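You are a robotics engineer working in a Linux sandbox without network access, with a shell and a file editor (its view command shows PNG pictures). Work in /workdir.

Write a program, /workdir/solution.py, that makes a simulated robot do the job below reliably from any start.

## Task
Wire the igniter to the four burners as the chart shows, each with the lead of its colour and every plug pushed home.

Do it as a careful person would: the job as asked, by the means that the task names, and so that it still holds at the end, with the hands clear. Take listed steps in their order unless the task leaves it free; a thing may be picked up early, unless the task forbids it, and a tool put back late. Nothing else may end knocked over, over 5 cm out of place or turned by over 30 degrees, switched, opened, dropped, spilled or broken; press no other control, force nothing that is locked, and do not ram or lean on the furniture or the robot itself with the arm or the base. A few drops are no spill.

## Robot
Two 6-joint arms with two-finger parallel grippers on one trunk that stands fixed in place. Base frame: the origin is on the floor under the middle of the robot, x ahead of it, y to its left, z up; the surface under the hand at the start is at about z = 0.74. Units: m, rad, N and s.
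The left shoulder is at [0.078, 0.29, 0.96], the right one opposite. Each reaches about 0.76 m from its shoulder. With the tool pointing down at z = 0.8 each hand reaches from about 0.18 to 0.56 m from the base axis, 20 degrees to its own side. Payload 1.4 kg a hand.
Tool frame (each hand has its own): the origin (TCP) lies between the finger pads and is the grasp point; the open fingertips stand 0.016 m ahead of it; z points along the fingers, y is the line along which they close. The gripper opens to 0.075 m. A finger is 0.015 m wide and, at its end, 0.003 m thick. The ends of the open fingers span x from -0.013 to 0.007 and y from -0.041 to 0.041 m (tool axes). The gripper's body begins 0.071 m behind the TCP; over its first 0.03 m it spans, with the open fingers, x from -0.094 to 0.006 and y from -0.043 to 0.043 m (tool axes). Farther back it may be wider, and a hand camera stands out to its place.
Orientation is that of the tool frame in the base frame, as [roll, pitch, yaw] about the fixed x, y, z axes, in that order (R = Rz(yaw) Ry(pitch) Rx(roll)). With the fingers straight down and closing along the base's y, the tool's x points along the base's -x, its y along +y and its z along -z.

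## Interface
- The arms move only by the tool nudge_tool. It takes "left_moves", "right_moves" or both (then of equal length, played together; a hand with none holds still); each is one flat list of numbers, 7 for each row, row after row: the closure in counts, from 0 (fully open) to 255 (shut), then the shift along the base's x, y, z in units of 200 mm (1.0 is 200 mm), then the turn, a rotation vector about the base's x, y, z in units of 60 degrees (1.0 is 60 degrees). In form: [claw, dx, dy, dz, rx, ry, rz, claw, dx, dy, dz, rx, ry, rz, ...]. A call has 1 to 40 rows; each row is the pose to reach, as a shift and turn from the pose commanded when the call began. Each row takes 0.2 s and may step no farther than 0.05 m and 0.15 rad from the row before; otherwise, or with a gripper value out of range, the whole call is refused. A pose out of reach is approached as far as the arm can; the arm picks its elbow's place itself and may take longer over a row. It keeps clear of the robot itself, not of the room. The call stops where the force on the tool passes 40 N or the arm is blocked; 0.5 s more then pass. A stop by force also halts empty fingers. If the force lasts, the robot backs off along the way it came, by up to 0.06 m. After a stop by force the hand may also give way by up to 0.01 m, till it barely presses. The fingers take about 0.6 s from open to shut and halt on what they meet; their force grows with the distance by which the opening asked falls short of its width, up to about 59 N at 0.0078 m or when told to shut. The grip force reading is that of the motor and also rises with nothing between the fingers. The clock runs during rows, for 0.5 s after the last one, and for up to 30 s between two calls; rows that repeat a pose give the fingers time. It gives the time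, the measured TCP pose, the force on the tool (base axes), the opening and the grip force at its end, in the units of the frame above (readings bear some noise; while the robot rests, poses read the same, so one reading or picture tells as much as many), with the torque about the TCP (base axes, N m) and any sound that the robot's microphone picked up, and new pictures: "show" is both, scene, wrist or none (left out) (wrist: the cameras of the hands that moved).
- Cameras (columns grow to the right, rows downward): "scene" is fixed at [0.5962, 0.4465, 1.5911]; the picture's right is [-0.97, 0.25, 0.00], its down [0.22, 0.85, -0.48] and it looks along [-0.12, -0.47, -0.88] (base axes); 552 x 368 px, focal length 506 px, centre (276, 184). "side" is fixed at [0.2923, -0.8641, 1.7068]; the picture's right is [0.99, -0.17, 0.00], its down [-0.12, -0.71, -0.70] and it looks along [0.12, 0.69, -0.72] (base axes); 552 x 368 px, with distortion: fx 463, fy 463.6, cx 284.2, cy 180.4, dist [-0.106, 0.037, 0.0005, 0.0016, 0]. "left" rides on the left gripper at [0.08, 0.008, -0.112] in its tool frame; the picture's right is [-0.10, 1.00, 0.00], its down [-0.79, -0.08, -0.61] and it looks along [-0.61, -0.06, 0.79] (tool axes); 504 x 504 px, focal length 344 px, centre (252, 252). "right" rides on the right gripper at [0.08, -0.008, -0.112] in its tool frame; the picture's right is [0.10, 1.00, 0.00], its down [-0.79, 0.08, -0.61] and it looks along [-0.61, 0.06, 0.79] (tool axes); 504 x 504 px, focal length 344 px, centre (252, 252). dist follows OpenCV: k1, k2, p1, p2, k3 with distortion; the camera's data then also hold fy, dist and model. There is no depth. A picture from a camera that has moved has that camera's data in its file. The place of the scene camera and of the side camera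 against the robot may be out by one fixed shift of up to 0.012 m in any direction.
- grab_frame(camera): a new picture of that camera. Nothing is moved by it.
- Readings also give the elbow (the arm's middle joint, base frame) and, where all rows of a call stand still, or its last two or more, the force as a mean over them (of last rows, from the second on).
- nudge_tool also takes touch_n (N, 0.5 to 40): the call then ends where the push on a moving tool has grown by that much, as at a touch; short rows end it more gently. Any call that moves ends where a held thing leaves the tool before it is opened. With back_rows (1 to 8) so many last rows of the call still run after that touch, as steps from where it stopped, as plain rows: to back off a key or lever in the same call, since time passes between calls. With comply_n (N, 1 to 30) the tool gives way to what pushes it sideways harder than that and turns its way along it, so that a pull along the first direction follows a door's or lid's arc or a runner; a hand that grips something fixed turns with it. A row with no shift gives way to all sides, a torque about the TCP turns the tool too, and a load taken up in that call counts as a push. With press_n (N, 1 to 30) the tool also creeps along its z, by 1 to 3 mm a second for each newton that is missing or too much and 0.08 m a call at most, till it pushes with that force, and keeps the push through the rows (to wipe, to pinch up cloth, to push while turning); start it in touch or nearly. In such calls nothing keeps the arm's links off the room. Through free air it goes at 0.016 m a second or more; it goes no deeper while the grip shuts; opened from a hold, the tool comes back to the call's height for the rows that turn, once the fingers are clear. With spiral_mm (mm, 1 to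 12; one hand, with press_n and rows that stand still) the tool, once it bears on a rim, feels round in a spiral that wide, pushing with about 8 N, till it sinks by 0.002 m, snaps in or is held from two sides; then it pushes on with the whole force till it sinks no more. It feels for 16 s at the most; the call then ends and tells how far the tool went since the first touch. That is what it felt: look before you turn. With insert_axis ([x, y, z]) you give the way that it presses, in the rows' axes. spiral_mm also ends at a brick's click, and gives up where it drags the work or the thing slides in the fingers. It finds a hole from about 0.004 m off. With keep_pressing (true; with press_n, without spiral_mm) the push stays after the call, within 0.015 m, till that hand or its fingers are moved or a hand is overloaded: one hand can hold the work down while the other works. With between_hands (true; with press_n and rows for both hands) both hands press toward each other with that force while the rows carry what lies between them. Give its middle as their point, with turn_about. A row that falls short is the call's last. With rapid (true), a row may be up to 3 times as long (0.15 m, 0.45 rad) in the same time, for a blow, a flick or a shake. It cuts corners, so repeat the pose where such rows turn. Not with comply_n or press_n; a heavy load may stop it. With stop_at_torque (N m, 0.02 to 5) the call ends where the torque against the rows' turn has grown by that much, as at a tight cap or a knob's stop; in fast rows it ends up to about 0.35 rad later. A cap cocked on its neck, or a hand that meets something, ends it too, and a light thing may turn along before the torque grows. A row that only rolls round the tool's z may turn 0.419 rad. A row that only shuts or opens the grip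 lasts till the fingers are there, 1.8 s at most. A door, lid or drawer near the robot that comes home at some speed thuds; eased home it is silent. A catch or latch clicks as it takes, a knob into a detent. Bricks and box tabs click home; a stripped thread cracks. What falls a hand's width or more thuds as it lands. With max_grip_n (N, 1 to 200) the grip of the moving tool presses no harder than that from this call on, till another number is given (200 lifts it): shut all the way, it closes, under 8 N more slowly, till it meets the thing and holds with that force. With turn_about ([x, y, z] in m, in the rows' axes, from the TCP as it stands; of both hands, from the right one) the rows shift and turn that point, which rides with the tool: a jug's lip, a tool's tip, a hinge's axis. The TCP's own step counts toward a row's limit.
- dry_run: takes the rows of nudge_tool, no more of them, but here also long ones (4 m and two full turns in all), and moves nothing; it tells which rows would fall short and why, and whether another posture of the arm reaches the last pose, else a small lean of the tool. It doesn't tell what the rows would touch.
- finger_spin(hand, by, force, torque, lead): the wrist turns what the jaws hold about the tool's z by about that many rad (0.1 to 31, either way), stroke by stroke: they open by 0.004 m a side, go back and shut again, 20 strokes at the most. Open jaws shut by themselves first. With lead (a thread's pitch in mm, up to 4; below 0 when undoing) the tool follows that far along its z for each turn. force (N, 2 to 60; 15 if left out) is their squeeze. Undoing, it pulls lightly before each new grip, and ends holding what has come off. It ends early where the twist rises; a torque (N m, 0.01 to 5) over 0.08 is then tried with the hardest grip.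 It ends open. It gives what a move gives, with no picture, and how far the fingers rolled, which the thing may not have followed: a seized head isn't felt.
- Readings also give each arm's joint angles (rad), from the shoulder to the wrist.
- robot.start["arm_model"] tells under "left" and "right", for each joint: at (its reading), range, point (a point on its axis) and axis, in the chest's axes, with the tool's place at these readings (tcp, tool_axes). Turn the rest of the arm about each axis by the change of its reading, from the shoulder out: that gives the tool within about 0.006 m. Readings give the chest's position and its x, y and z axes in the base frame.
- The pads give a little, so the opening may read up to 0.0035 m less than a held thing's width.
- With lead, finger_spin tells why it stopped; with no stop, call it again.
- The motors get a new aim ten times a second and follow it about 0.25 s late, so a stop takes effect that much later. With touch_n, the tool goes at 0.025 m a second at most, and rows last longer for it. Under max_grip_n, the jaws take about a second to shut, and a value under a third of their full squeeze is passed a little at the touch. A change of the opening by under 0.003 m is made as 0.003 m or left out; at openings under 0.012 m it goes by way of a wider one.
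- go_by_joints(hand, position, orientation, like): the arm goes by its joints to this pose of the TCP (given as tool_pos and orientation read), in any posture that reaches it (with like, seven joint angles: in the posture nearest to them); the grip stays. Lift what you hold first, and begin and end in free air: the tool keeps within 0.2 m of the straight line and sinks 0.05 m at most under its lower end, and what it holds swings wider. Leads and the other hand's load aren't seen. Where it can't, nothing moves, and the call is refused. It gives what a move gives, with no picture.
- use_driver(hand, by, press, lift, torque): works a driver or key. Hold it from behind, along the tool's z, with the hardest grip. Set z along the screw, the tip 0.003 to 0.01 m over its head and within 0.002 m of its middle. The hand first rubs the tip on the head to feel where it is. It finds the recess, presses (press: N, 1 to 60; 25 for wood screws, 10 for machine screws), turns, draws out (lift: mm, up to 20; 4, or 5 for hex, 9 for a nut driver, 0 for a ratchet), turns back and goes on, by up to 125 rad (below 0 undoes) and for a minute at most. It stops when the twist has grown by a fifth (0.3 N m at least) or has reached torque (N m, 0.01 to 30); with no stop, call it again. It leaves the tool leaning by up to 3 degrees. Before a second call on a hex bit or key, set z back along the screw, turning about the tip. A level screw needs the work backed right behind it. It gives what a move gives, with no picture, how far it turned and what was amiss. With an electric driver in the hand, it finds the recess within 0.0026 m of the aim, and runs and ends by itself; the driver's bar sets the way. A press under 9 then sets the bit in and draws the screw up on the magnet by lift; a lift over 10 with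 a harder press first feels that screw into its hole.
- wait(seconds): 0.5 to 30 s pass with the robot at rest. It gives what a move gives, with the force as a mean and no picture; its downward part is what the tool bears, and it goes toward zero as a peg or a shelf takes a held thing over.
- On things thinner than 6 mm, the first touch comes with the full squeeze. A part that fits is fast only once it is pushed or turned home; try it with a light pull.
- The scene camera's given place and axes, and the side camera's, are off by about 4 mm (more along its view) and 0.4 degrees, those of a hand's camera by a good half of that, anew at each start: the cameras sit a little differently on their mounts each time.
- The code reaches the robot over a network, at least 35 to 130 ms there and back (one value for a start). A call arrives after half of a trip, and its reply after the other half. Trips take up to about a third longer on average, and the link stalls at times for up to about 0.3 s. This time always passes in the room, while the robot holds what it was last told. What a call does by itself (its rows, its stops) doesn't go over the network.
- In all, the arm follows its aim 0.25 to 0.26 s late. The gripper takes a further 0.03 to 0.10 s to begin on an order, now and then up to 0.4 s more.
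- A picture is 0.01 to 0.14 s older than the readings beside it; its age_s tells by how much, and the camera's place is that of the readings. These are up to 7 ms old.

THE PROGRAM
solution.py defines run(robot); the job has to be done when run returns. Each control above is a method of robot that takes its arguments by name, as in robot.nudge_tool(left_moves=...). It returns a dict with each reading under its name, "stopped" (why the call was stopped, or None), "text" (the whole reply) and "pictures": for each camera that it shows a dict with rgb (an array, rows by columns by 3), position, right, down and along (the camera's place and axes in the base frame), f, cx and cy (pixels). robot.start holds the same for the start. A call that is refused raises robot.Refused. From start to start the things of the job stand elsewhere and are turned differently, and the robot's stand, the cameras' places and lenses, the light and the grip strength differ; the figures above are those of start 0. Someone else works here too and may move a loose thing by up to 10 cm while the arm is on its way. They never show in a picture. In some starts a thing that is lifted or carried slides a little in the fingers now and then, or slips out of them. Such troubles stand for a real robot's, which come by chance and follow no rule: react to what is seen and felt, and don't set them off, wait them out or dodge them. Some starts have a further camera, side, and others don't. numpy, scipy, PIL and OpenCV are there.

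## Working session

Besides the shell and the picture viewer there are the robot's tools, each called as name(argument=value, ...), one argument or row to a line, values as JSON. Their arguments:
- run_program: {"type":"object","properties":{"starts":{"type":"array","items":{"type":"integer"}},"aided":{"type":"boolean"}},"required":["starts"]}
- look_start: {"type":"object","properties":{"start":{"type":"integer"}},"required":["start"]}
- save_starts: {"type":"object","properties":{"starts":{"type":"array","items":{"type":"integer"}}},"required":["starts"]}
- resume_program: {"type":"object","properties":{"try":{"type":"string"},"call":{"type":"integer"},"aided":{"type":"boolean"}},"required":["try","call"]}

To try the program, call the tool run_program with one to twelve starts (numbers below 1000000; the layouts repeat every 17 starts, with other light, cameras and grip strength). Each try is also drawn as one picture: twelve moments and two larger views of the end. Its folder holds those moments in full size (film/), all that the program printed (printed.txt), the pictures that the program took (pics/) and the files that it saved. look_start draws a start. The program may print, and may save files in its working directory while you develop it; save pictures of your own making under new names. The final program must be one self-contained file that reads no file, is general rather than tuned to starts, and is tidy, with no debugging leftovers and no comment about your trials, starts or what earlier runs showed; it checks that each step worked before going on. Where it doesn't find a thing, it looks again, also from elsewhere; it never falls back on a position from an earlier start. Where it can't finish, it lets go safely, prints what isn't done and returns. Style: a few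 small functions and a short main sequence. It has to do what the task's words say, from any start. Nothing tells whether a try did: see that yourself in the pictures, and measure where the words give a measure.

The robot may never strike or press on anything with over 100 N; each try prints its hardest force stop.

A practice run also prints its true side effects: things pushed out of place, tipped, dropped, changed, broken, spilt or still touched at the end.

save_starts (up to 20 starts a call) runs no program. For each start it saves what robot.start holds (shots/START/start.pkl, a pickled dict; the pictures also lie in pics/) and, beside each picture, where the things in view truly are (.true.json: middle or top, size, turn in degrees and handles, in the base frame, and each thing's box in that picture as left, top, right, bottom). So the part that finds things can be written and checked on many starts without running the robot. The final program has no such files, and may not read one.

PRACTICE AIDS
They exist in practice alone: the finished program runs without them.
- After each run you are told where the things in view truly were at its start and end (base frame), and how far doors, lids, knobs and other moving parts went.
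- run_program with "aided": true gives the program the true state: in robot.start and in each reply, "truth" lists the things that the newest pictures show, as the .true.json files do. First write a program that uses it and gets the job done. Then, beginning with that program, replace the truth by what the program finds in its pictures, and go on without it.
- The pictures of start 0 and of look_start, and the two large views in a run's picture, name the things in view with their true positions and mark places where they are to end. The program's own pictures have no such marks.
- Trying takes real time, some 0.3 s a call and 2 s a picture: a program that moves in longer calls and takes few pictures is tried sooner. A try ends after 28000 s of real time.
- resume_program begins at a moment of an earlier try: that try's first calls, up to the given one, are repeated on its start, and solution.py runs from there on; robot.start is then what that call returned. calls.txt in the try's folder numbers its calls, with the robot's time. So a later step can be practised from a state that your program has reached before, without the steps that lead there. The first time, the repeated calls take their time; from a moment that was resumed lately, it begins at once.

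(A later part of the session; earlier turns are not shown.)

```bash
cd /workdir && sed -n 420,790p solution.py
```

```text
    def reading(self):
        roll, pitch, yaw = self.reply[self.side + '_orientation']
        return frame(self.reply[self.side + '_tool_pos'], Z * yaw) @ frame(turn=Y * pitch) @ frame(turn=X * roll)

    def width(self):
        return self.reply[self.side + '_gripper_width']

    def chain(self, q):
        """The tool's pose as the robot reckons it, in the base frame, and its Jacobian."""
        pose, axes, points = np.eye(4), [], []
        for axis, point, angle in zip(self.axes, self.points, q - self.zero):
            axes.append(pose[:3, :3] @ axis)
            points.append(pose[:3, :3] @ point + pose[:3, 3])
            step = frame(turn=axis * angle)
            step[:3, 3] = point - step[:3, :3] @ point
            pose = pose @ step
        pose = pose @ self.tool
        return pose, np.vstack([np.cross(axes, pose[:3, 3] - points).T, np.transpose(axes)])

    def torques(self, q, force, point):
        """The joint torques for a force (base axes) at a point of the tool."""
        pose, jacobian = self.chain(q)
        return np.r_[force, np.cross(pose[:3, :3] @ point, force)] @ jacobian

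    def pose(self, q=None, model=None):
        """The tool's true pose in the rail's frame."""
        q, model = self.measured() if q is None else q, self.model if model is None else model
        load = self.torques(q, -Z, (-.044, 0, -.11))
        sag = np.r_[0, load[1:4] * model[10:13], np.tanh(load[4] / .005) * model[19], 0]
        rail = frame(model[:3], Z * model[3])
        return np.linalg.inv(rail) @ self.chain(q + model[4:10] + sag)[0] @ frame(model[13:16], model[16:19])

    def solve(self, error, q):
        """Newton's method on the joints; None where the error doesn't vanish."""
        weights = np.array([1, 1, 1, .2, .2, .2])
        for _ in range(20):
            rest, jacobian = error(q) * weights, self.chain(q)[1] * weights[:, None]
            if np.linalg.norm(rest) < 3e-5:
                return q
            step = np.linalg.solve(jacobian.T @ jacobian + 1e-5 * np.eye(6), jacobian.T @ rest)
            q = q + step * min(1, .5 / np.abs(step).max())
        return None

    def measured(self):
        """The joint angles, from the tool's pose, which is read more finely than they are."""
        rough, reading = np.array(self.reply[self.side + '_joint angles'])[self.JOINTS], self.reading()
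        q = self.solve(lambda q: gap(self.chain(q)[0], reading), rough)
        return rough if q is None else q

    def angles(self, pose, near=(.3, .6, 1.4, .9, 1.57, 0), margin=.02):
        """The joint angles for a true pose, or None where it is out of reach."""
        q = self.solve(lambda q: gap(self.pose(q), pose), np.array(near))
        return q if q is not None and (np.abs(q - self.limits.mean(1)) < np.ptp(self.limits, axis=1) / 2 - margin).all() else None

    def at_ease(self, q):
        """The elbow is bent, and the wrist is ahead of the robot's body or above it."""
        x, _, z = carry(self.chain(q)[0], [.04, 0, -.16])
        return q[2] > .3 and (x > .208 or z > .935)

    def reaches(self, *poses):
        return all(q is not None and self.at_ease(q) for q in (self.angles(pose, margin=.06) for pose in poses))

    def play(self, path, opening=None, **options):
        """Runs through a list of joint angles; tells whether it got to the end."""
        self.opening = self.opening if opening is None else opening
        claw = round(255 * (1 - self.opening / self.OPEN))
        for first in range(0, len(path), 40):
            part, origin = path[first:first + 40], self.chain(self.command)[0]
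            rows = [np.r_[claw, gap(origin, self.chain(q)[0]) / np.repeat([.2, np.pi / 3], 3)] for q in part]
            for turn in np.diff([q[0] for q in [self.command] + part]):
                self.slack = np.clip(self.slack - turn / .008, -1, 1)
            self.reply = self.robot.nudge_tool(**{self.side + '_moves': np.ravel(rows).tolist()}, **options)
            self.heard += self.reply.get('heard') or ''
            self.command = part[-1]
            if self.reply['stopped'] or 'out of reach' in self.reply['text'] and np.abs(self.measured() - part[-1]).max() > .04:
                self.command = self.measured()
                return False
        return True

    def line(self, start, end, step=.035):
        """Evenly spaced joint angles from start to end."""
        move = gap(self.chain(start)[0], self.chain(end)[0])
        rows = max(np.linalg.norm(move[:3]) / step, np.linalg.norm(move[3:]) / .11, np.abs(end - start).max() / .11)
        return list(np.linspace(start, end, int(rows) + 2)[1:])

    def straight(self, start, end, step):
        """Joint angles from start to end that keep the tool on a straight line where it can be."""
        guide, path = self.line(start, end, .07)[1::2], [start]
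        places = np.linspace(self.pose(start)[:3, 3], self.pose(end)[:3, 3], len(self.line(start, end, .07)) + 1)[2::2]
        for q, place in zip(guide, places):
            pose = self.pose(q)
            pose[:3, 3] = place
            straight = self.angles(pose, q)
            path += self.line(path[-1], q if straight is None else straight, step)
        return path[1:] + self.line(path[-1], end, step)

    def pushing(self, pose, force):
        """The command under which the soft joints push along x with this force at this pose."""
        q = self.angles(pose, self.command)
        if q is None:
            raise Setback('the socket is out of reach')
        return q + self.torques(q, frame(turn=Z * self.model[3])[:3, 0] * force, (0, 0, .016)) / self.STIFFNESS

    def dither(self, q, rows):
        """A dying shake about q, which frees the joints from their friction."""
        return [q + self.STICTION * 2 * (1 - i / rows) * (-1) ** i for i in range(rows + 1)]

    def go(self, *poses, opening=None, step=.035, shake=0):
        """Goes through these poses; `shake` rows of dither bring the tool closer to the last."""
        path = [self.command]
        for pose in poses:
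            q = self.angles(pose, path[-1])
            q = self.angles(pose) if q is None else q
            if q is None:
                raise Setback('a pose is out of reach')
            path += self.straight(path[-1], q, step)
        if not self.play(path[1:] + (self.dither(q, shake) if shake else []), opening):
            raise Setback(self.reply['stopped'] or 'the arm fell short')

    def settle(self, *poses, within, **options):
        """Goes through these poses in free air, and makes up for what it falls short of the last."""
        self.go(*poses, shake=8, **options)
        for _ in range(2):
            if np.linalg.norm(gap(poses[-1], self.pose()) * np.repeat([1, .1], 3)) > within:
                self.command = self.measured()
                self.go(poses[-1], shake=8)

    def grip(self, opening):
        self.play([self.command] * 4, opening)

    def holds(self):
        return self.opening == 0 and self.width() > .002

    def parked(self):
        return np.array_equal(self.command, self.PARKED)

    def park(self):
        if not self.parked():
            self.play(self.straight(self.command, self.PARKED, .04))

    def look(self):
        self.play([self.command], show='wrist')
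        return View(self, self.reply['pictures'][self.side])

    def find_mount(self, views):
        """Corrects the camera's place on the hand by where it sees the open fingertips."""
        tips = [[.006, side * (self.width() / 2 + .0018), .016] for side in (-1, 1)]
        pixels = [fingertip(views, guess) for guess in views[0].project(tips, self.mount)]
        fit = least_squares(lambda shift: (views[0].project(tips, frame(shift) @ self.mount) - pixels).ravel(), np.zeros(3))
        self.mount = frame(fit.x) @ self.mount

    def calibrate(self, view, rings):
        """Adds a picture's sockets to those seen so far, and fits the model to all of them."""
        if not rings:
            return
        self.sightings[view] = rings

        def residuals(x):
            model = self.USUAL + x * self.SPREAD
            misses = [view.project(SOCKETS[list(rings)], self.pose(view.q, model) @ self.mount) - list(rings.values())
                      for view, rings in self.sightings.items()]
            return np.r_[np.ravel(np.concatenate(misses)) / .6, x]

        fit = least_squares(residuals, (self.model - self.USUAL) / self.SPREAD, x_scale='jac', ftol=1e-3, max_nfev=15)
        self.model = self.USUAL + fit.x * self.SPREAD
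        for view in self.sightings:
            view.camera = self.pose(view.q) @ self.mount


# Getting to know the rail

OUTLOOKS = [(0, 0), (-.06, .08), (.04, -.1), (.06, .12)]


def survey_pose(arm, shift=(0, 0)):
    return view_pose([shift[0] - .14, (.2 + shift[1]) * arm.outward, LYING], .41, 0, 64)


def sight_rail(arm, view):
    """Fits the arm's model to the sockets in a picture; tells whether the igniter was in it."""
    rings = orange_rings(view)
    if rings is not None:
        arm.calibrate(view, dict(zip(IGNITER, rings)))
        arm.calibrate(view, match_rings(view))
    return rings is not None


def learn(arm):
    """Finds the rail, and how the arm and its camera truly stand to it."""
    views = [arm.look()]
    for x, y in product((-.17, -.24), (0, .13, -.13)):
        if arm.reaches(hand_pose([x, y, .22], 0, 20)):
            arm.go(hand_pose([x, y, .22], 0, 20))
            views.append(arm.look())
            if orange_rings(views[-1]) is not None:
                break
    else:
        raise Setback('the igniter is nowhere to be seen')
    arm.find_mount(views + [View(arm, arm.robot.start['pictures'][arm.side])])
    sight_rail(arm, views[-1])
    for y, reach, yaw, dip in ((0, .26, 0, 48), (0, .25, -42, 42), (0, .24, 25, 36), (.06, .22, 0, 28)):
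        pose = view_pose(Y * y * arm.outward, reach, yaw * arm.outward, dip)
        if arm.reaches(pose):
            arm.go(pose, opening=0)
            sight_rail(arm, arm.look())
    arm.go(survey_pose(arm))
    sight_rail(arm, arm.look())
    arm.park()


def read_wiring(arms):
    labels = socket_labels([sighting for arm in arms for sighting in arm.sightings.items()])
    for dip, y, arm in product((27, 33, 21), (0, .08), arms):
        pose = view_pose([.16, y * arm.outward, .09], .41, 0, dip)
        if arm.reaches(pose):
            arm.go(pose)
            wiring = read_chart(arm.look(), labels)
            arm.park()
            if wiring:
                return wiring
    raise Setback('the chart is not readable')


def survey(arms, shifts):
    """Looks over the mat with both hands, from each of these outlooks."""
    views = []
    for arm in arms:
        for pose in filter(arm.reaches, (survey_pose(arm, shift) for shift in shifts)):
            arm.go(pose, opening=0)
            views.append(arm.look())
        arm.park()
    return views


def loose_plugs(views, colours, boxes):
    """A loose plug for each entry in this list of colours, as far as the pictures show them."""
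    plugs = []
    for colour in sorted(set(colours)):
        seen = [(distance(plug.pose, view.camera) - plug.share / 2, plug) for view in views for plug in find_plugs(view, colour, boxes)]
        for _, plug in sorted(seen, key=lambda entry: entry[0]):
            if not any(same(plug, other) for other in plugs) and [other.colour for other in plugs].count(colour) < colours.count(colour):
                plugs.append(plug)
    return plugs


# Planning: a grasp's style is the hand's tilt along the plug, its lean to one side and its skew.

GRASP_OPENING = .024
TRAVEL = .09
TILT = 41
PLUGGING = list(product((TILT, TILT - 6), (0, 10, -10, 18, -18, 25, -25), (0, 12, -12)))
SHIFTING = PLUGGING + list(product((25, 10), (0, 15, -15, 25, -25), (0, 180)))
PULLING = list(product((10, 25, TILT), (0,), (0, 180)))
# What the half-open fingertips sweep on their way in, in the tool's frame.
TIPS = np.array([[-.009, -.017, -.03], [.01, .017, .016]])
# What a job has to reckon with. `wanted` and `plugged` give the colour of each empty and each filled socket.
Scene = namedtuple('Scene', 'arms views wanted plugged plugs failures')
Job = namedtuple('Job', 'arm plug style socket')


def hand_points():
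    """Points on the half-open fingers, the gripper's body and the camera, in the tool's frame."""
    points = [*lattice((-.094, -.043, -.13), (.006, .043, -.07), .014), *lattice((.006, -.025, -.13), (.098, .025, -.094), .014)]
    for z, side in product(np.linspace(-.07, .016, 15), (-1, 1)):
        y = side * (GRASP_OPENING / 2 + np.interp(z, [-.055, -.03, -.011, .016], [.027, .015, .007, .002]))
        points += [(x, y, z) for x in np.linspace(.81 * z - .019, .006, 7)]
    return np.array(points)


HAND = hand_points()


def same(plug, other, within=.018):
    return plug.colour == other.colour and distance(plug.pose, other.pose) < within


def obstacles(plugged):
    return RAIL + [PLUGGED + SOCKETS[socket] for socket in plugged]


def clearance(poses, boxes):
    points = np.concatenate([carry(pose, HAND) for pose in poses])
    return min((np.linalg.norm(points - points.clip(*box), axis=1).min() for box in boxes), default=1)


def grasp_pose(plug, style):
    """The fingers' lowest corners come beside the plug, just high enough to pass over a cable."""
    tilt, lean, skew = style
    droop = np.clip(-np.degrees(plug[2, 0]), 0, 20) * (skew != 180)
    corner = frame(plug[:3, 3]) @ turned(Z, heading(plug) + skew) @ frame([-.0075 * tilt / TILT, 0, abs(lean) * 1.3e-4 - .003])
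    return corner @ turned(X, lean) @ hand_pose((0, 0, 0), 0, tilt - droop) @ frame([-.006, 0, -.016])


def usual_hold(style):
    """Where a plug comes to sit in the tool's frame, once the fingers have squared it."""
    tilt, lean, skew = style
    return np.linalg.inv(frame(Z * abs(lean) * 1.6e-4) @ grasp_pose(np.eye(4), (tilt, 0, 180 * (skew == 180))))


def backed(pose, length):
    return pose @ frame(-Z * length)


def raised(pose):
    return frame(Z * max(TRAVEL - pose[2, 3], 0)) @ pose


def approach(plug, style):
    """The way in to a plug: overhead, down, along the fingers."""
    grasp = grasp_pose(plug, style)
    return [raised(backed(grasp, .05) @ turned(Y, 10)), backed(grasp, .05), backed(grasp, .025), grasp]


def fits(plug, style, boxes):
    way = approach(plug, style)
    return clearance(way + [frame(Z * .03) @ way[1]], boxes) > .003


def home(socket):
    return frame(SOCKETS[socket] - X * .013)


def at_socket(socket, hold, offset):
    """The hand's pose with the plug at this offset from home."""
    return frame(offset) @ home(socket) @ np.linalg.inv(hold)


def ending(socket, style):
    """The poses that bound the hand's way to a socket."""
    return [at_socket(socket, usual_hold(style), offset) for offset in (X * .025, [-.04, 0, .075]) if socket is not None]


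def awkwardness(plug, style, scene):
    """Counts against a grasp: slant, missing the plug's faces, other plugs, arches, and having failed before."""
    tilt, lean, skew = style
    grasp = grasp_pose(plug.pose, style)
    askew = np.degrees(np.arccos(min(np.abs(grasp[:3, 1] @ plug.pose[:3, 1:3]).max(), 1)))
    others = [np.percentile(carry(other.pose, BODY), [0, 100], axis=0) for other in scene.plugs if not same(plug, other)]
    touches = [clearance([grasp], boxes) < .001 for boxes in (others, [ARCH + SOCKETS[socket] for socket in scene.plugged])]
    failed = sum(same(plug, job.plug) and abs(job.style[1] - lean) < 9 for job in scene.failures)
    return TILT - tilt + abs(lean) + abs(skew) + 3 * max(askew - 20, 0) + np.dot(touches, [40, 8]) + 15 * failed


def snags(plug, style, cables):
    points = carry(np.linalg.inv(grasp_pose(plug, style)), cables)
    return ((points > TIPS[0]) & (points < TIPS[1])).all(1).sum() > 20


def find_job(arms, plug, socket, scene, cables=np.empty((0, 3))):
    """The plainest grasp that an arm can carry through to this socket, or with None to move the plug."""
    styles = [style for style in (SHIFTING if socket is None else PLUGGING)
              if fits(plug.pose, style, obstacles(scene.plugged)) and not snags(plug.pose, style, cables)]
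    styles.sort(key=lambda style: awkwardness(plug, style, scene))
    for style, arm in product(styles, sorted(arms, key=lambda arm: arm.outward * plug.pose[1, 0])):
        if arm.reaches(*approach(plug.pose, style)[::-1], *ending(socket, style)):
            return Job(arm, plug, style, socket)
    return None


def sockets_of(colours, colour):
    return sorted(socket for socket in colours if colours[socket] == colour)


def course(start, end, firmness):
    """The likely course of a cable from a plug in a socket to the other one, as seen from above."""
    bow, t = max(.24 - .3 * abs(end - start)[1, 3], .17), np.linspace(0, 1, 40)[:, None]
    return ((1 - t) ** 2 * ((1 + 2 * t) * start[:2, 3] - 3 * t * bow * start[:2, 0])
            + t ** 2 * ((3 - 2 * t) * end[:2, 3] - 3 * (1 - t) * bow * firmness * end[:2, 0]))


class Lead:
```

```bash
cd /workdir && sed -n 790,1144p solution.py; grep -n -E "open\(|pickle|truth|imwrite|\.save|np\.load" solution.py; python -m pyflakes solution.py 2>/dev/null; cmp solution.py final.py && echo same
```

```text
class Lead:
    """A lead as it lies now or is expected to lie, with the steps that can follow."""

    LENGTH = .39

    def __init__(self, plugs, filled, empty):
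        ends = [home(socket) for socket in filled] + [plug.pose for plug in plugs]
        self.started = bool(filled and empty)
        self.course = course(*ends, .4 if empty else 1) if filled and len(ends) == 2 else None
        self.steps = [self.step(plug, socket, plugs, filled, empty) for plug in plugs for socket in empty]

    def step(self, plug, socket, plugs, filled, empty):
        """Plugging one end in may cross the lead, and may drag the other end along or against the rail."""
        others, cost = [], 0
        for other in plugs:
            if other is not plug:
                drag = max(np.linalg.norm(np.diff(course(home(socket), other.pose, .4), axis=0), axis=1).sum() - self.LENGTH, 0)
                others.append(other._replace(pose=other.pose @ frame(-X * drag)))
                crossed = (socket == empty[0]) != (plug.pose[1, 3] > other.pose[1, 3])
                cost = 2 * drag + .8 * crossed + np.interp(other.pose[0, 3], [-.06, 0], [0, 1])
        return plug, socket, cost, Lead(others, filled + [socket], [other for other in empty if other != socket])

    def hinders(self, plug):
        """Counts this cable against taking a plug: most where it arches over it, less over its tail."""
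        if self.course is None:
            return 0
        tail, weights = carry(plug.pose, np.outer([.005, -.015, -.035, -.07, -.1, -.13], X)), np.repeat([1, .2], 3)
        misses = np.linalg.norm(self.course[:, None] - tail[:, :2], axis=2)
        arch = np.interp(self.course[:, :1], [-.11, -.05], [1, 2])
        return (np.clip(1.5 - misses / .02, 0, 1) * arch * weights).max() + .2 * self.started


def rate_steps(scene):
    """Each plug and socket that can come next, with the least trouble that it takes to finish that way."""
    @cache
    def hindrance(lead, index, other):
        return other.hinders(lead.steps[index][0])

    def choices(leads):
        for lead in leads:
            for index, (plug, socket, cost, after) in enumerate(lead.steps):
                others = leads - {lead}
                yield cost + sum(hindrance(lead, index, other) for other in others) + least(others | {after}), plug, socket

    @cache
    def least(leads):
        return min((cost for cost, *_ in choices(leads)), default=0)

    return list(choices(frozenset(Lead([plug for plug in scene.plugs if plug.colour == colour],
                                       sockets_of(scene.plugged, colour), sockets_of(scene.wanted, colour)) for colour in COLOURS)))


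def plan(scene):
    """The next job: the one that leaves the other plugs best to get at, and near the rail first."""
    def free(plug, sockets):
        return any(find_job(scene.arms, plug, socket, scene._replace(plugged=sockets)) for socket in sockets_of(scene.wanted, plug.colour))

    def rank(option):
        cost, plug, _ = option
        return cost - np.interp(plug.pose[0, 3], [-.25, -.04, 0], [0, .2, 1]) + .7 * sum(same(plug, job.plug, .03) for job in scene.failures)

    handy, options = [plug for plug in scene.plugs if free(plug, scene.plugged)], rate_steps(scene)
    options += [(cost + (1.5 if any(plug is other for other in handy) else .01), plug, None) for cost, plug, _ in options]
    for _, plug, socket in sorted(options, key=rank):
        job = find_job(scene.arms, plug, socket, scene)
        if job and (socket is None or all(free(other, [*scene.plugged, socket]) for other in handy if other is not plug)):
            return job
    return None


def stray(scene):
    """A plug that no job gets at. One that is hidden is taken to lie where its cable ends."""
    if scene.plugs:
        return scene.plugs[len(scene.failures) % len(scene.plugs)]
    colour = list(scene.wanted.values())[len(scene.failures) % len(scene.wanted)]
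    start = SOCKETS[sockets_of(scene.plugged, colour)].sum(0) + [-.035, 0, TABLE]
    return Plug(colour, frame(cable_end(scene.views, colour, start)))


def clear_spot(job, scene):
    """The hand's pose to put a plug on bare mat nearby, from where an arm can take it to its socket."""
    def bare(spot):
        return max(view.part(view.masks['mat'], spot, room) for view in scene.views)

    plug, plain, room = job.plug.pose, PLUGGING[0], lattice((-.045, -.02, 0), (.028, .02, 0), .002)
    socket = min(sockets_of(scene.wanted, job.plug.colour), key=lambda socket: socket * plug[1, 0])
    takers = [arm for arm in scene.arms if arm.reaches(*ending(socket, plain))]
    spots = [frame([x, y, LYING]) @ turned(Z, yaw) for x in (-.085, -.11, -.135, -.16)
             for y in np.arange(-.27, .28, .03) for yaw in (0, 30, -30, 60, -60, 85, -85)]
    spots.sort(key=lambda spot: distance(spot, plug) + .03 * np.linalg.norm(gap(spot, plug)[3:]) + .6 * (1 - bare(spot)))
    for spot in spots:
        hand = frame(Z * .002) @ spot @ np.linalg.inv(usual_hold(job.style))
        if (fits(spot, plain, obstacles(range(8))) and clearance([hand], obstacles(scene.plugged)) > .005
                and job.arm.reaches(hand, raised(hand)) and any(arm.reaches(*approach(spot, plain)) for arm in takers)):
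            return hand
    raise Setback('there is no place to put the plug')


# Handling

def look_again(job, scene):
    """Looks at the plug from overhead, and fits the job to how it lies now."""
    job.arm.settle(approach(job.plug.pose, job.style)[0], within=.004, opening=GRASP_OPENING)
    view = job.arm.look()
    plug = next((plug for plug in find_plugs(view, job.plug.colour, []) if same(plug, job.plug)), None)
    if plug is None and view.part(view.masks['mat'], job.plug.pose, INSIDE) > .4:
        raise Setback('the plug is no longer there')
    if plug is None or view.part(view.foreign(plug.colour), plug.pose, TOP) > .1:
        raise Covered('a cable lies over the plug')
    cables = raised_cables(plug, job.plug)
    job = find_job([job.arm], plug, job.socket, scene, cables) or find_job([job.arm], plug, None, scene, cables)
    if job is None:
        raise Covered('the hand cannot get at the plug')
    return job


def take(arm, plug, style):
    """Closes in on a plug by sight, grips it and lifts it."""
    *way, grasp = approach(plug.pose, style)
    arm.go(*way, step=.025, shake=6)
    closer = fit_plug(arm.look(), plug.colour, plug.pose, LOOSE)
    if closer.share > .45:
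        better = grasp_pose(closer.pose, style)
        grasp = better if arm.reaches(better) else frame(closer.pose[:3, 3] - plug.pose[:3, 3]) @ grasp
    elif closer.view.part(closer.view.masks['mat'], plug.pose, INSIDE) > .6:
        raise Setback('the plug is no longer there')
    arm.go(grasp, step=.012, shake=8)
    short = gap(arm.pose(), grasp)
    if short[2] < -.004:
        arm.go(frame(short[:3].clip(-.012, .012)) @ grasp, step=.004, shake=8)
    arm.grip(0)
    if not .0095 < arm.width() < .0138:
        arm.grip(GRASP_OPENING)
        raise Setback('the fingers did not close on the plug alone')
    arm.go(way[1], way[0], step=.025)


def measure_hold(arm, colour, usual):
    """Where the plug sits in the tool's frame. The sockets in the picture refine the arm's model."""
    view = arm.look()
    arm.calibrate(view, match_rings(view))
    hand = arm.pose(view.q)
    plug = fit_plug(view, colour, hand @ usual, HELD)
    if not arm.holds() or plug.share < .3:
        raise Setback('the plug is not in the fingers')
    return np.linalg.inv(hand) @ plug.pose


def leaning(hold):
    """The hold to aim by: where upright fingers would meet the socket's housing, the plug goes in nose up."""
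    lack = np.clip(35 - np.degrees(np.arcsin(hold[2, 0])), 0, 6)
    return hold @ frame(X * .02) @ turned(Y, lack) @ frame(X * -.02)


def enter(arm, socket, hold, aside):
    """Sets the pin on the socket's mouth without force, and then lets a light push draw it in."""
    arm.settle(at_socket(socket, hold, aside - X * .015), within=.002)
    for depth in (-.008, -.003):
        arm.go(at_socket(socket, hold, aside + X * depth), shake=8)
    light = arm.pushing(at_socket(socket, hold, aside - X * .004), 4)
    arm.play(arm.line(arm.command, light, .005) + arm.dither(light, 4))


def push(arm, pose, force):
    """Pushes a plug into its socket, or pulls, and relaxes; gives how far the hand then is beyond this pose."""
    peak = arm.pushing(pose, force)
    arm.play(arm.line(arm.command, peak, .015) + [peak] + arm.line(peak, arm.pushing(pose, 0), .02))
    return gap(pose, arm.pose())[0]


def push_home(arm, pose):
    """Pushes till the plug snaps in, and tries it with a light pull; tells whether it is fast."""
    arm.heard = ''
    for force in (20, 24, 28):
        if push(arm, pose, force) < -.007 or 'snap' in arm.heard:
            break
    if 'snap' not in arm.heard or push(arm, pose, -6) < -.008 or not arm.holds():
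        return False
    push(arm, pose, 14)
    return 'pop' not in arm.heard


def plug_in(arm, colour, usual, socket):
    arm.go(raised(at_socket(socket, usual, [-.04, .03 * arm.outward, 0])))
    for side, aside in ((arm.outward, 0), (-arm.outward, -.002), (arm.outward, .002)):
        arm.go(at_socket(socket, usual, [-.04, .03 * side, .035]))
        hold = leaning(measure_hold(arm, colour, usual))
        arm.settle(at_socket(socket, hold, [-.025, 0, .015]), at_socket(socket, hold, X * -.02), within=.002)
        hold = leaning(measure_hold(arm, colour, usual))
        enter(arm, socket, hold, Z * aside)
        if push_home(arm, at_socket(socket, hold, X * 0)):
            return
        arm.go(at_socket(socket, hold, X * -.04), step=.015)
    raise Setback('the plug does not go home')


def put_down(job, scene):
    arm, hand = job.arm, clear_spot(job, scene)
    arm.go(raised(arm.pose(arm.command)), raised(hand))
    arm.go(hand, step=.02, shake=4)


def pull_cable(arm, plug, grip, shift, style):
    """Pinches a plug's cable on the mat, draws it by this shift and lays it down."""
    arm.settle(*approach(grip, style)[:2], within=.003, opening=GRASP_OPENING)
    seen = min(cable_grips([arm.look()], plug), key=lambda pose: distance(pose, grip), default=grip)
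    grasp = grasp_pose(seen if distance(seen, grip) < .015 else grip, style)
    arm.go(frame(Z * .015) @ grasp, step=.025, shake=8)
    arm.go(frame(Z * -.007) @ grasp, step=.004)
    arm.grip(.001)
    if not .0015 < arm.width() < .007:
        raise Setback('the fingers did not close on the cable alone')
    arm.go(*(frame(offset) @ grasp for offset in (Z * .025, shift + Z * .025, shift + Z * .015)), step=.015)


def uncover(plug, scene):
    """Draws a plug out from under other cables, by a near and free stretch of its own."""
    def trouble(grip):
        failed = sum(same(plug._replace(pose=grip), job.plug, .025) for job in scene.failures)
        return distance(grip, plug.pose) - .2 * leeway(scene.views, plug.colour, grip) + .05 * failed

    for grip, style, arm in product(sorted(cable_grips(scene.views, plug), key=trouble), PULLING, scene.arms):
        end = grip @ frame(-X * np.clip(distance(grip, plug.pose) + .01, .055, .18))
        end[0, 3] = np.clip(end[0, 3], -.21, -.08)
        if all(fits(pose, style, obstacles(scene.plugged)) and arm.reaches(*approach(pose, style)) for pose in (grip, end)):
            try:
                return pull_cable(arm, plug, grip, end[:3, 3] - grip[:3, 3], style)
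            except Setback:
                scene.failures.append(Job(arm, plug._replace(pose=grip), style, None))
                raise
    raise Setback('no part of its cable is free')


def press_in(arm, socket):
    """Takes hold of a plug that stands in its socket, and pushes it home."""
    pose = at_socket(socket, usual_hold(PLUGGING[0]), X * -.001)
    arm.settle(raised(backed(pose, .05)), backed(pose, .05), backed(pose, .025), within=.002, opening=GRASP_OPENING)
    arm.go(pose, step=.012, shake=8)
    arm.grip(0)
    if .0095 < arm.width() < .0138:
        push(arm, pose, 20)


def let_go(arm):
    """Opens the fingers a little, draws them off along themselves and parks the arm."""
    if arm.parked():
        return
    arm.grip(GRASP_OPENING)
    pose = arm.pose()
    if pose[2, 3] < TRAVEL - .02:
        for way in ([backed(pose, .04), raised(backed(pose, .04))], [raised(pose)], [frame(Z * .04) @ pose]):
            if arm.reaches(*way):
                with suppress(Setback):
                    arm.go(*way, step=.025)
                break
    arm.park()


def carry_out(job, scene):
    """Plugs a plug in, or else brings it to a better place; tells whether it is plugged in."""
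    try:
        job = look_again(job, scene)
        take(job.arm, job.plug, job.style)
        if job.socket is not None:
            plug_in(job.arm, job.plug.colour, usual_hold(job.style), job.socket)
            return True
    except Covered:
        job.arm.park()
        uncover(job.plug, scene._replace(views=survey(scene.arms, OUTLOOKS)))
    except Setback:
        if job.arm.holds():
            put_down(job, scene)
        raise
    else:
        put_down(job, scene)
    return False


def inspect(arm, wiring):
    """Looks along this arm's half of the rail; gives the empty sockets, and how deep each plug in sight sits."""
    poses = (view_pose([-.013, .09 * arm.outward, 0], .25, 0, dip) for dip in (52, 45, 38))
    arm.go(next(filter(arm.reaches, poses), survey_pose(arm)), opening=0)
    view = arm.look()
    arm.park()
    plugs = {socket: fit_plug(view, colour, home(socket), SEATED, tries=2) for socket, colour in wiring.items() if view.shows(SOCKETS[socket])}
    return set(match_rings(view)), {socket: plug.pose[0, 3] for socket, plug in plugs.items() if plug.share > .45}


def seat_all(arms, wiring, plugged):
    """Pushes home again any plug that has slid back; gives the filled sockets, as far as it has seen."""
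    filled, empty = set(plugged), set()
    for arm in arms:
        for _ in range(3):
            rings, depths = inspect(arm, wiring)
            filled, empty = filled | depths.keys(), empty | rings
            usual = np.percentile(list(depths.values()) or 0, 70)
            proud = [socket for socket in depths.keys() - empty if depths[socket] < usual - .001 and SOCKETS[socket, 1] * arm.outward > 0]
            if not proud:
                break
            for socket in proud:
                with suppress(Setback):
                    press_in(arm, socket)
                let_go(arm)
    return {socket: wiring[socket] for socket in filled - empty}


def take_stock(arms, wiring, plugged, failures, outlooks):
    """Looks how the plugs lie now, and strikes off any socket that has lost its plug."""
    views = survey(arms, outlooks)
    for socket in {socket for view in views for socket in match_rings(view)} & plugged.keys():
        del plugged[socket]
    wanted = {socket: colour for socket, colour in wiring.items() if socket not in plugged}
    return Scene(arms, views, wanted, plugged, loose_plugs(views, list(wanted.values()), obstacles(plugged)), failures)


def wire_up(arms, wiring):
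    """Plugs in one plug after another, each after a fresh look, a closer one when stalled. Gives the sockets that are done."""
    plugged, failures, stalled, rounds = {}, [], 0, 0
    while stalled < 18 and rounds < 70:
        job, stalled, rounds = None, stalled + 1, rounds + 1
        try:
            if plugged == wiring or stalled > 1:
                plugged = seat_all(arms, wiring, plugged)
                if plugged == wiring:
                    break
            scene = take_stock(arms, wiring, plugged, failures, OUTLOOKS if stalled > 1 else OUTLOOKS[:1])
            job = plan(scene)
            if job and carry_out(job, scene):
                plugged[job.socket], stalled = job.plug.colour, 0
            elif not job and stalled > 1:
                uncover(stray(scene), scene)
        except Setback as setback:
            print(f'Trying again: {setback}')
            failures += [job] if job else []
        for arm in arms:
            let_go(arm)
    return plugged


def run(robot):
    arms = [Arm(robot, 'left'), Arm(robot, 'right')]
    try:
        for arm in arms:
            arm.park()
        for arm in arms:
            learn(arm)
        wiring = read_wiring(arms)
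        plugged = wire_up(arms, wiring)
    except (Setback, robot.Refused) as setback:
        print(f'Not done: {setback}')
        for arm in arms:
            let_go(arm)
        return
    for socket in sorted(wiring.keys() - plugged.keys()):
        print(f'Not done: socket {socket + 1} from the left has no {wiring[socket]} plug')
same
```

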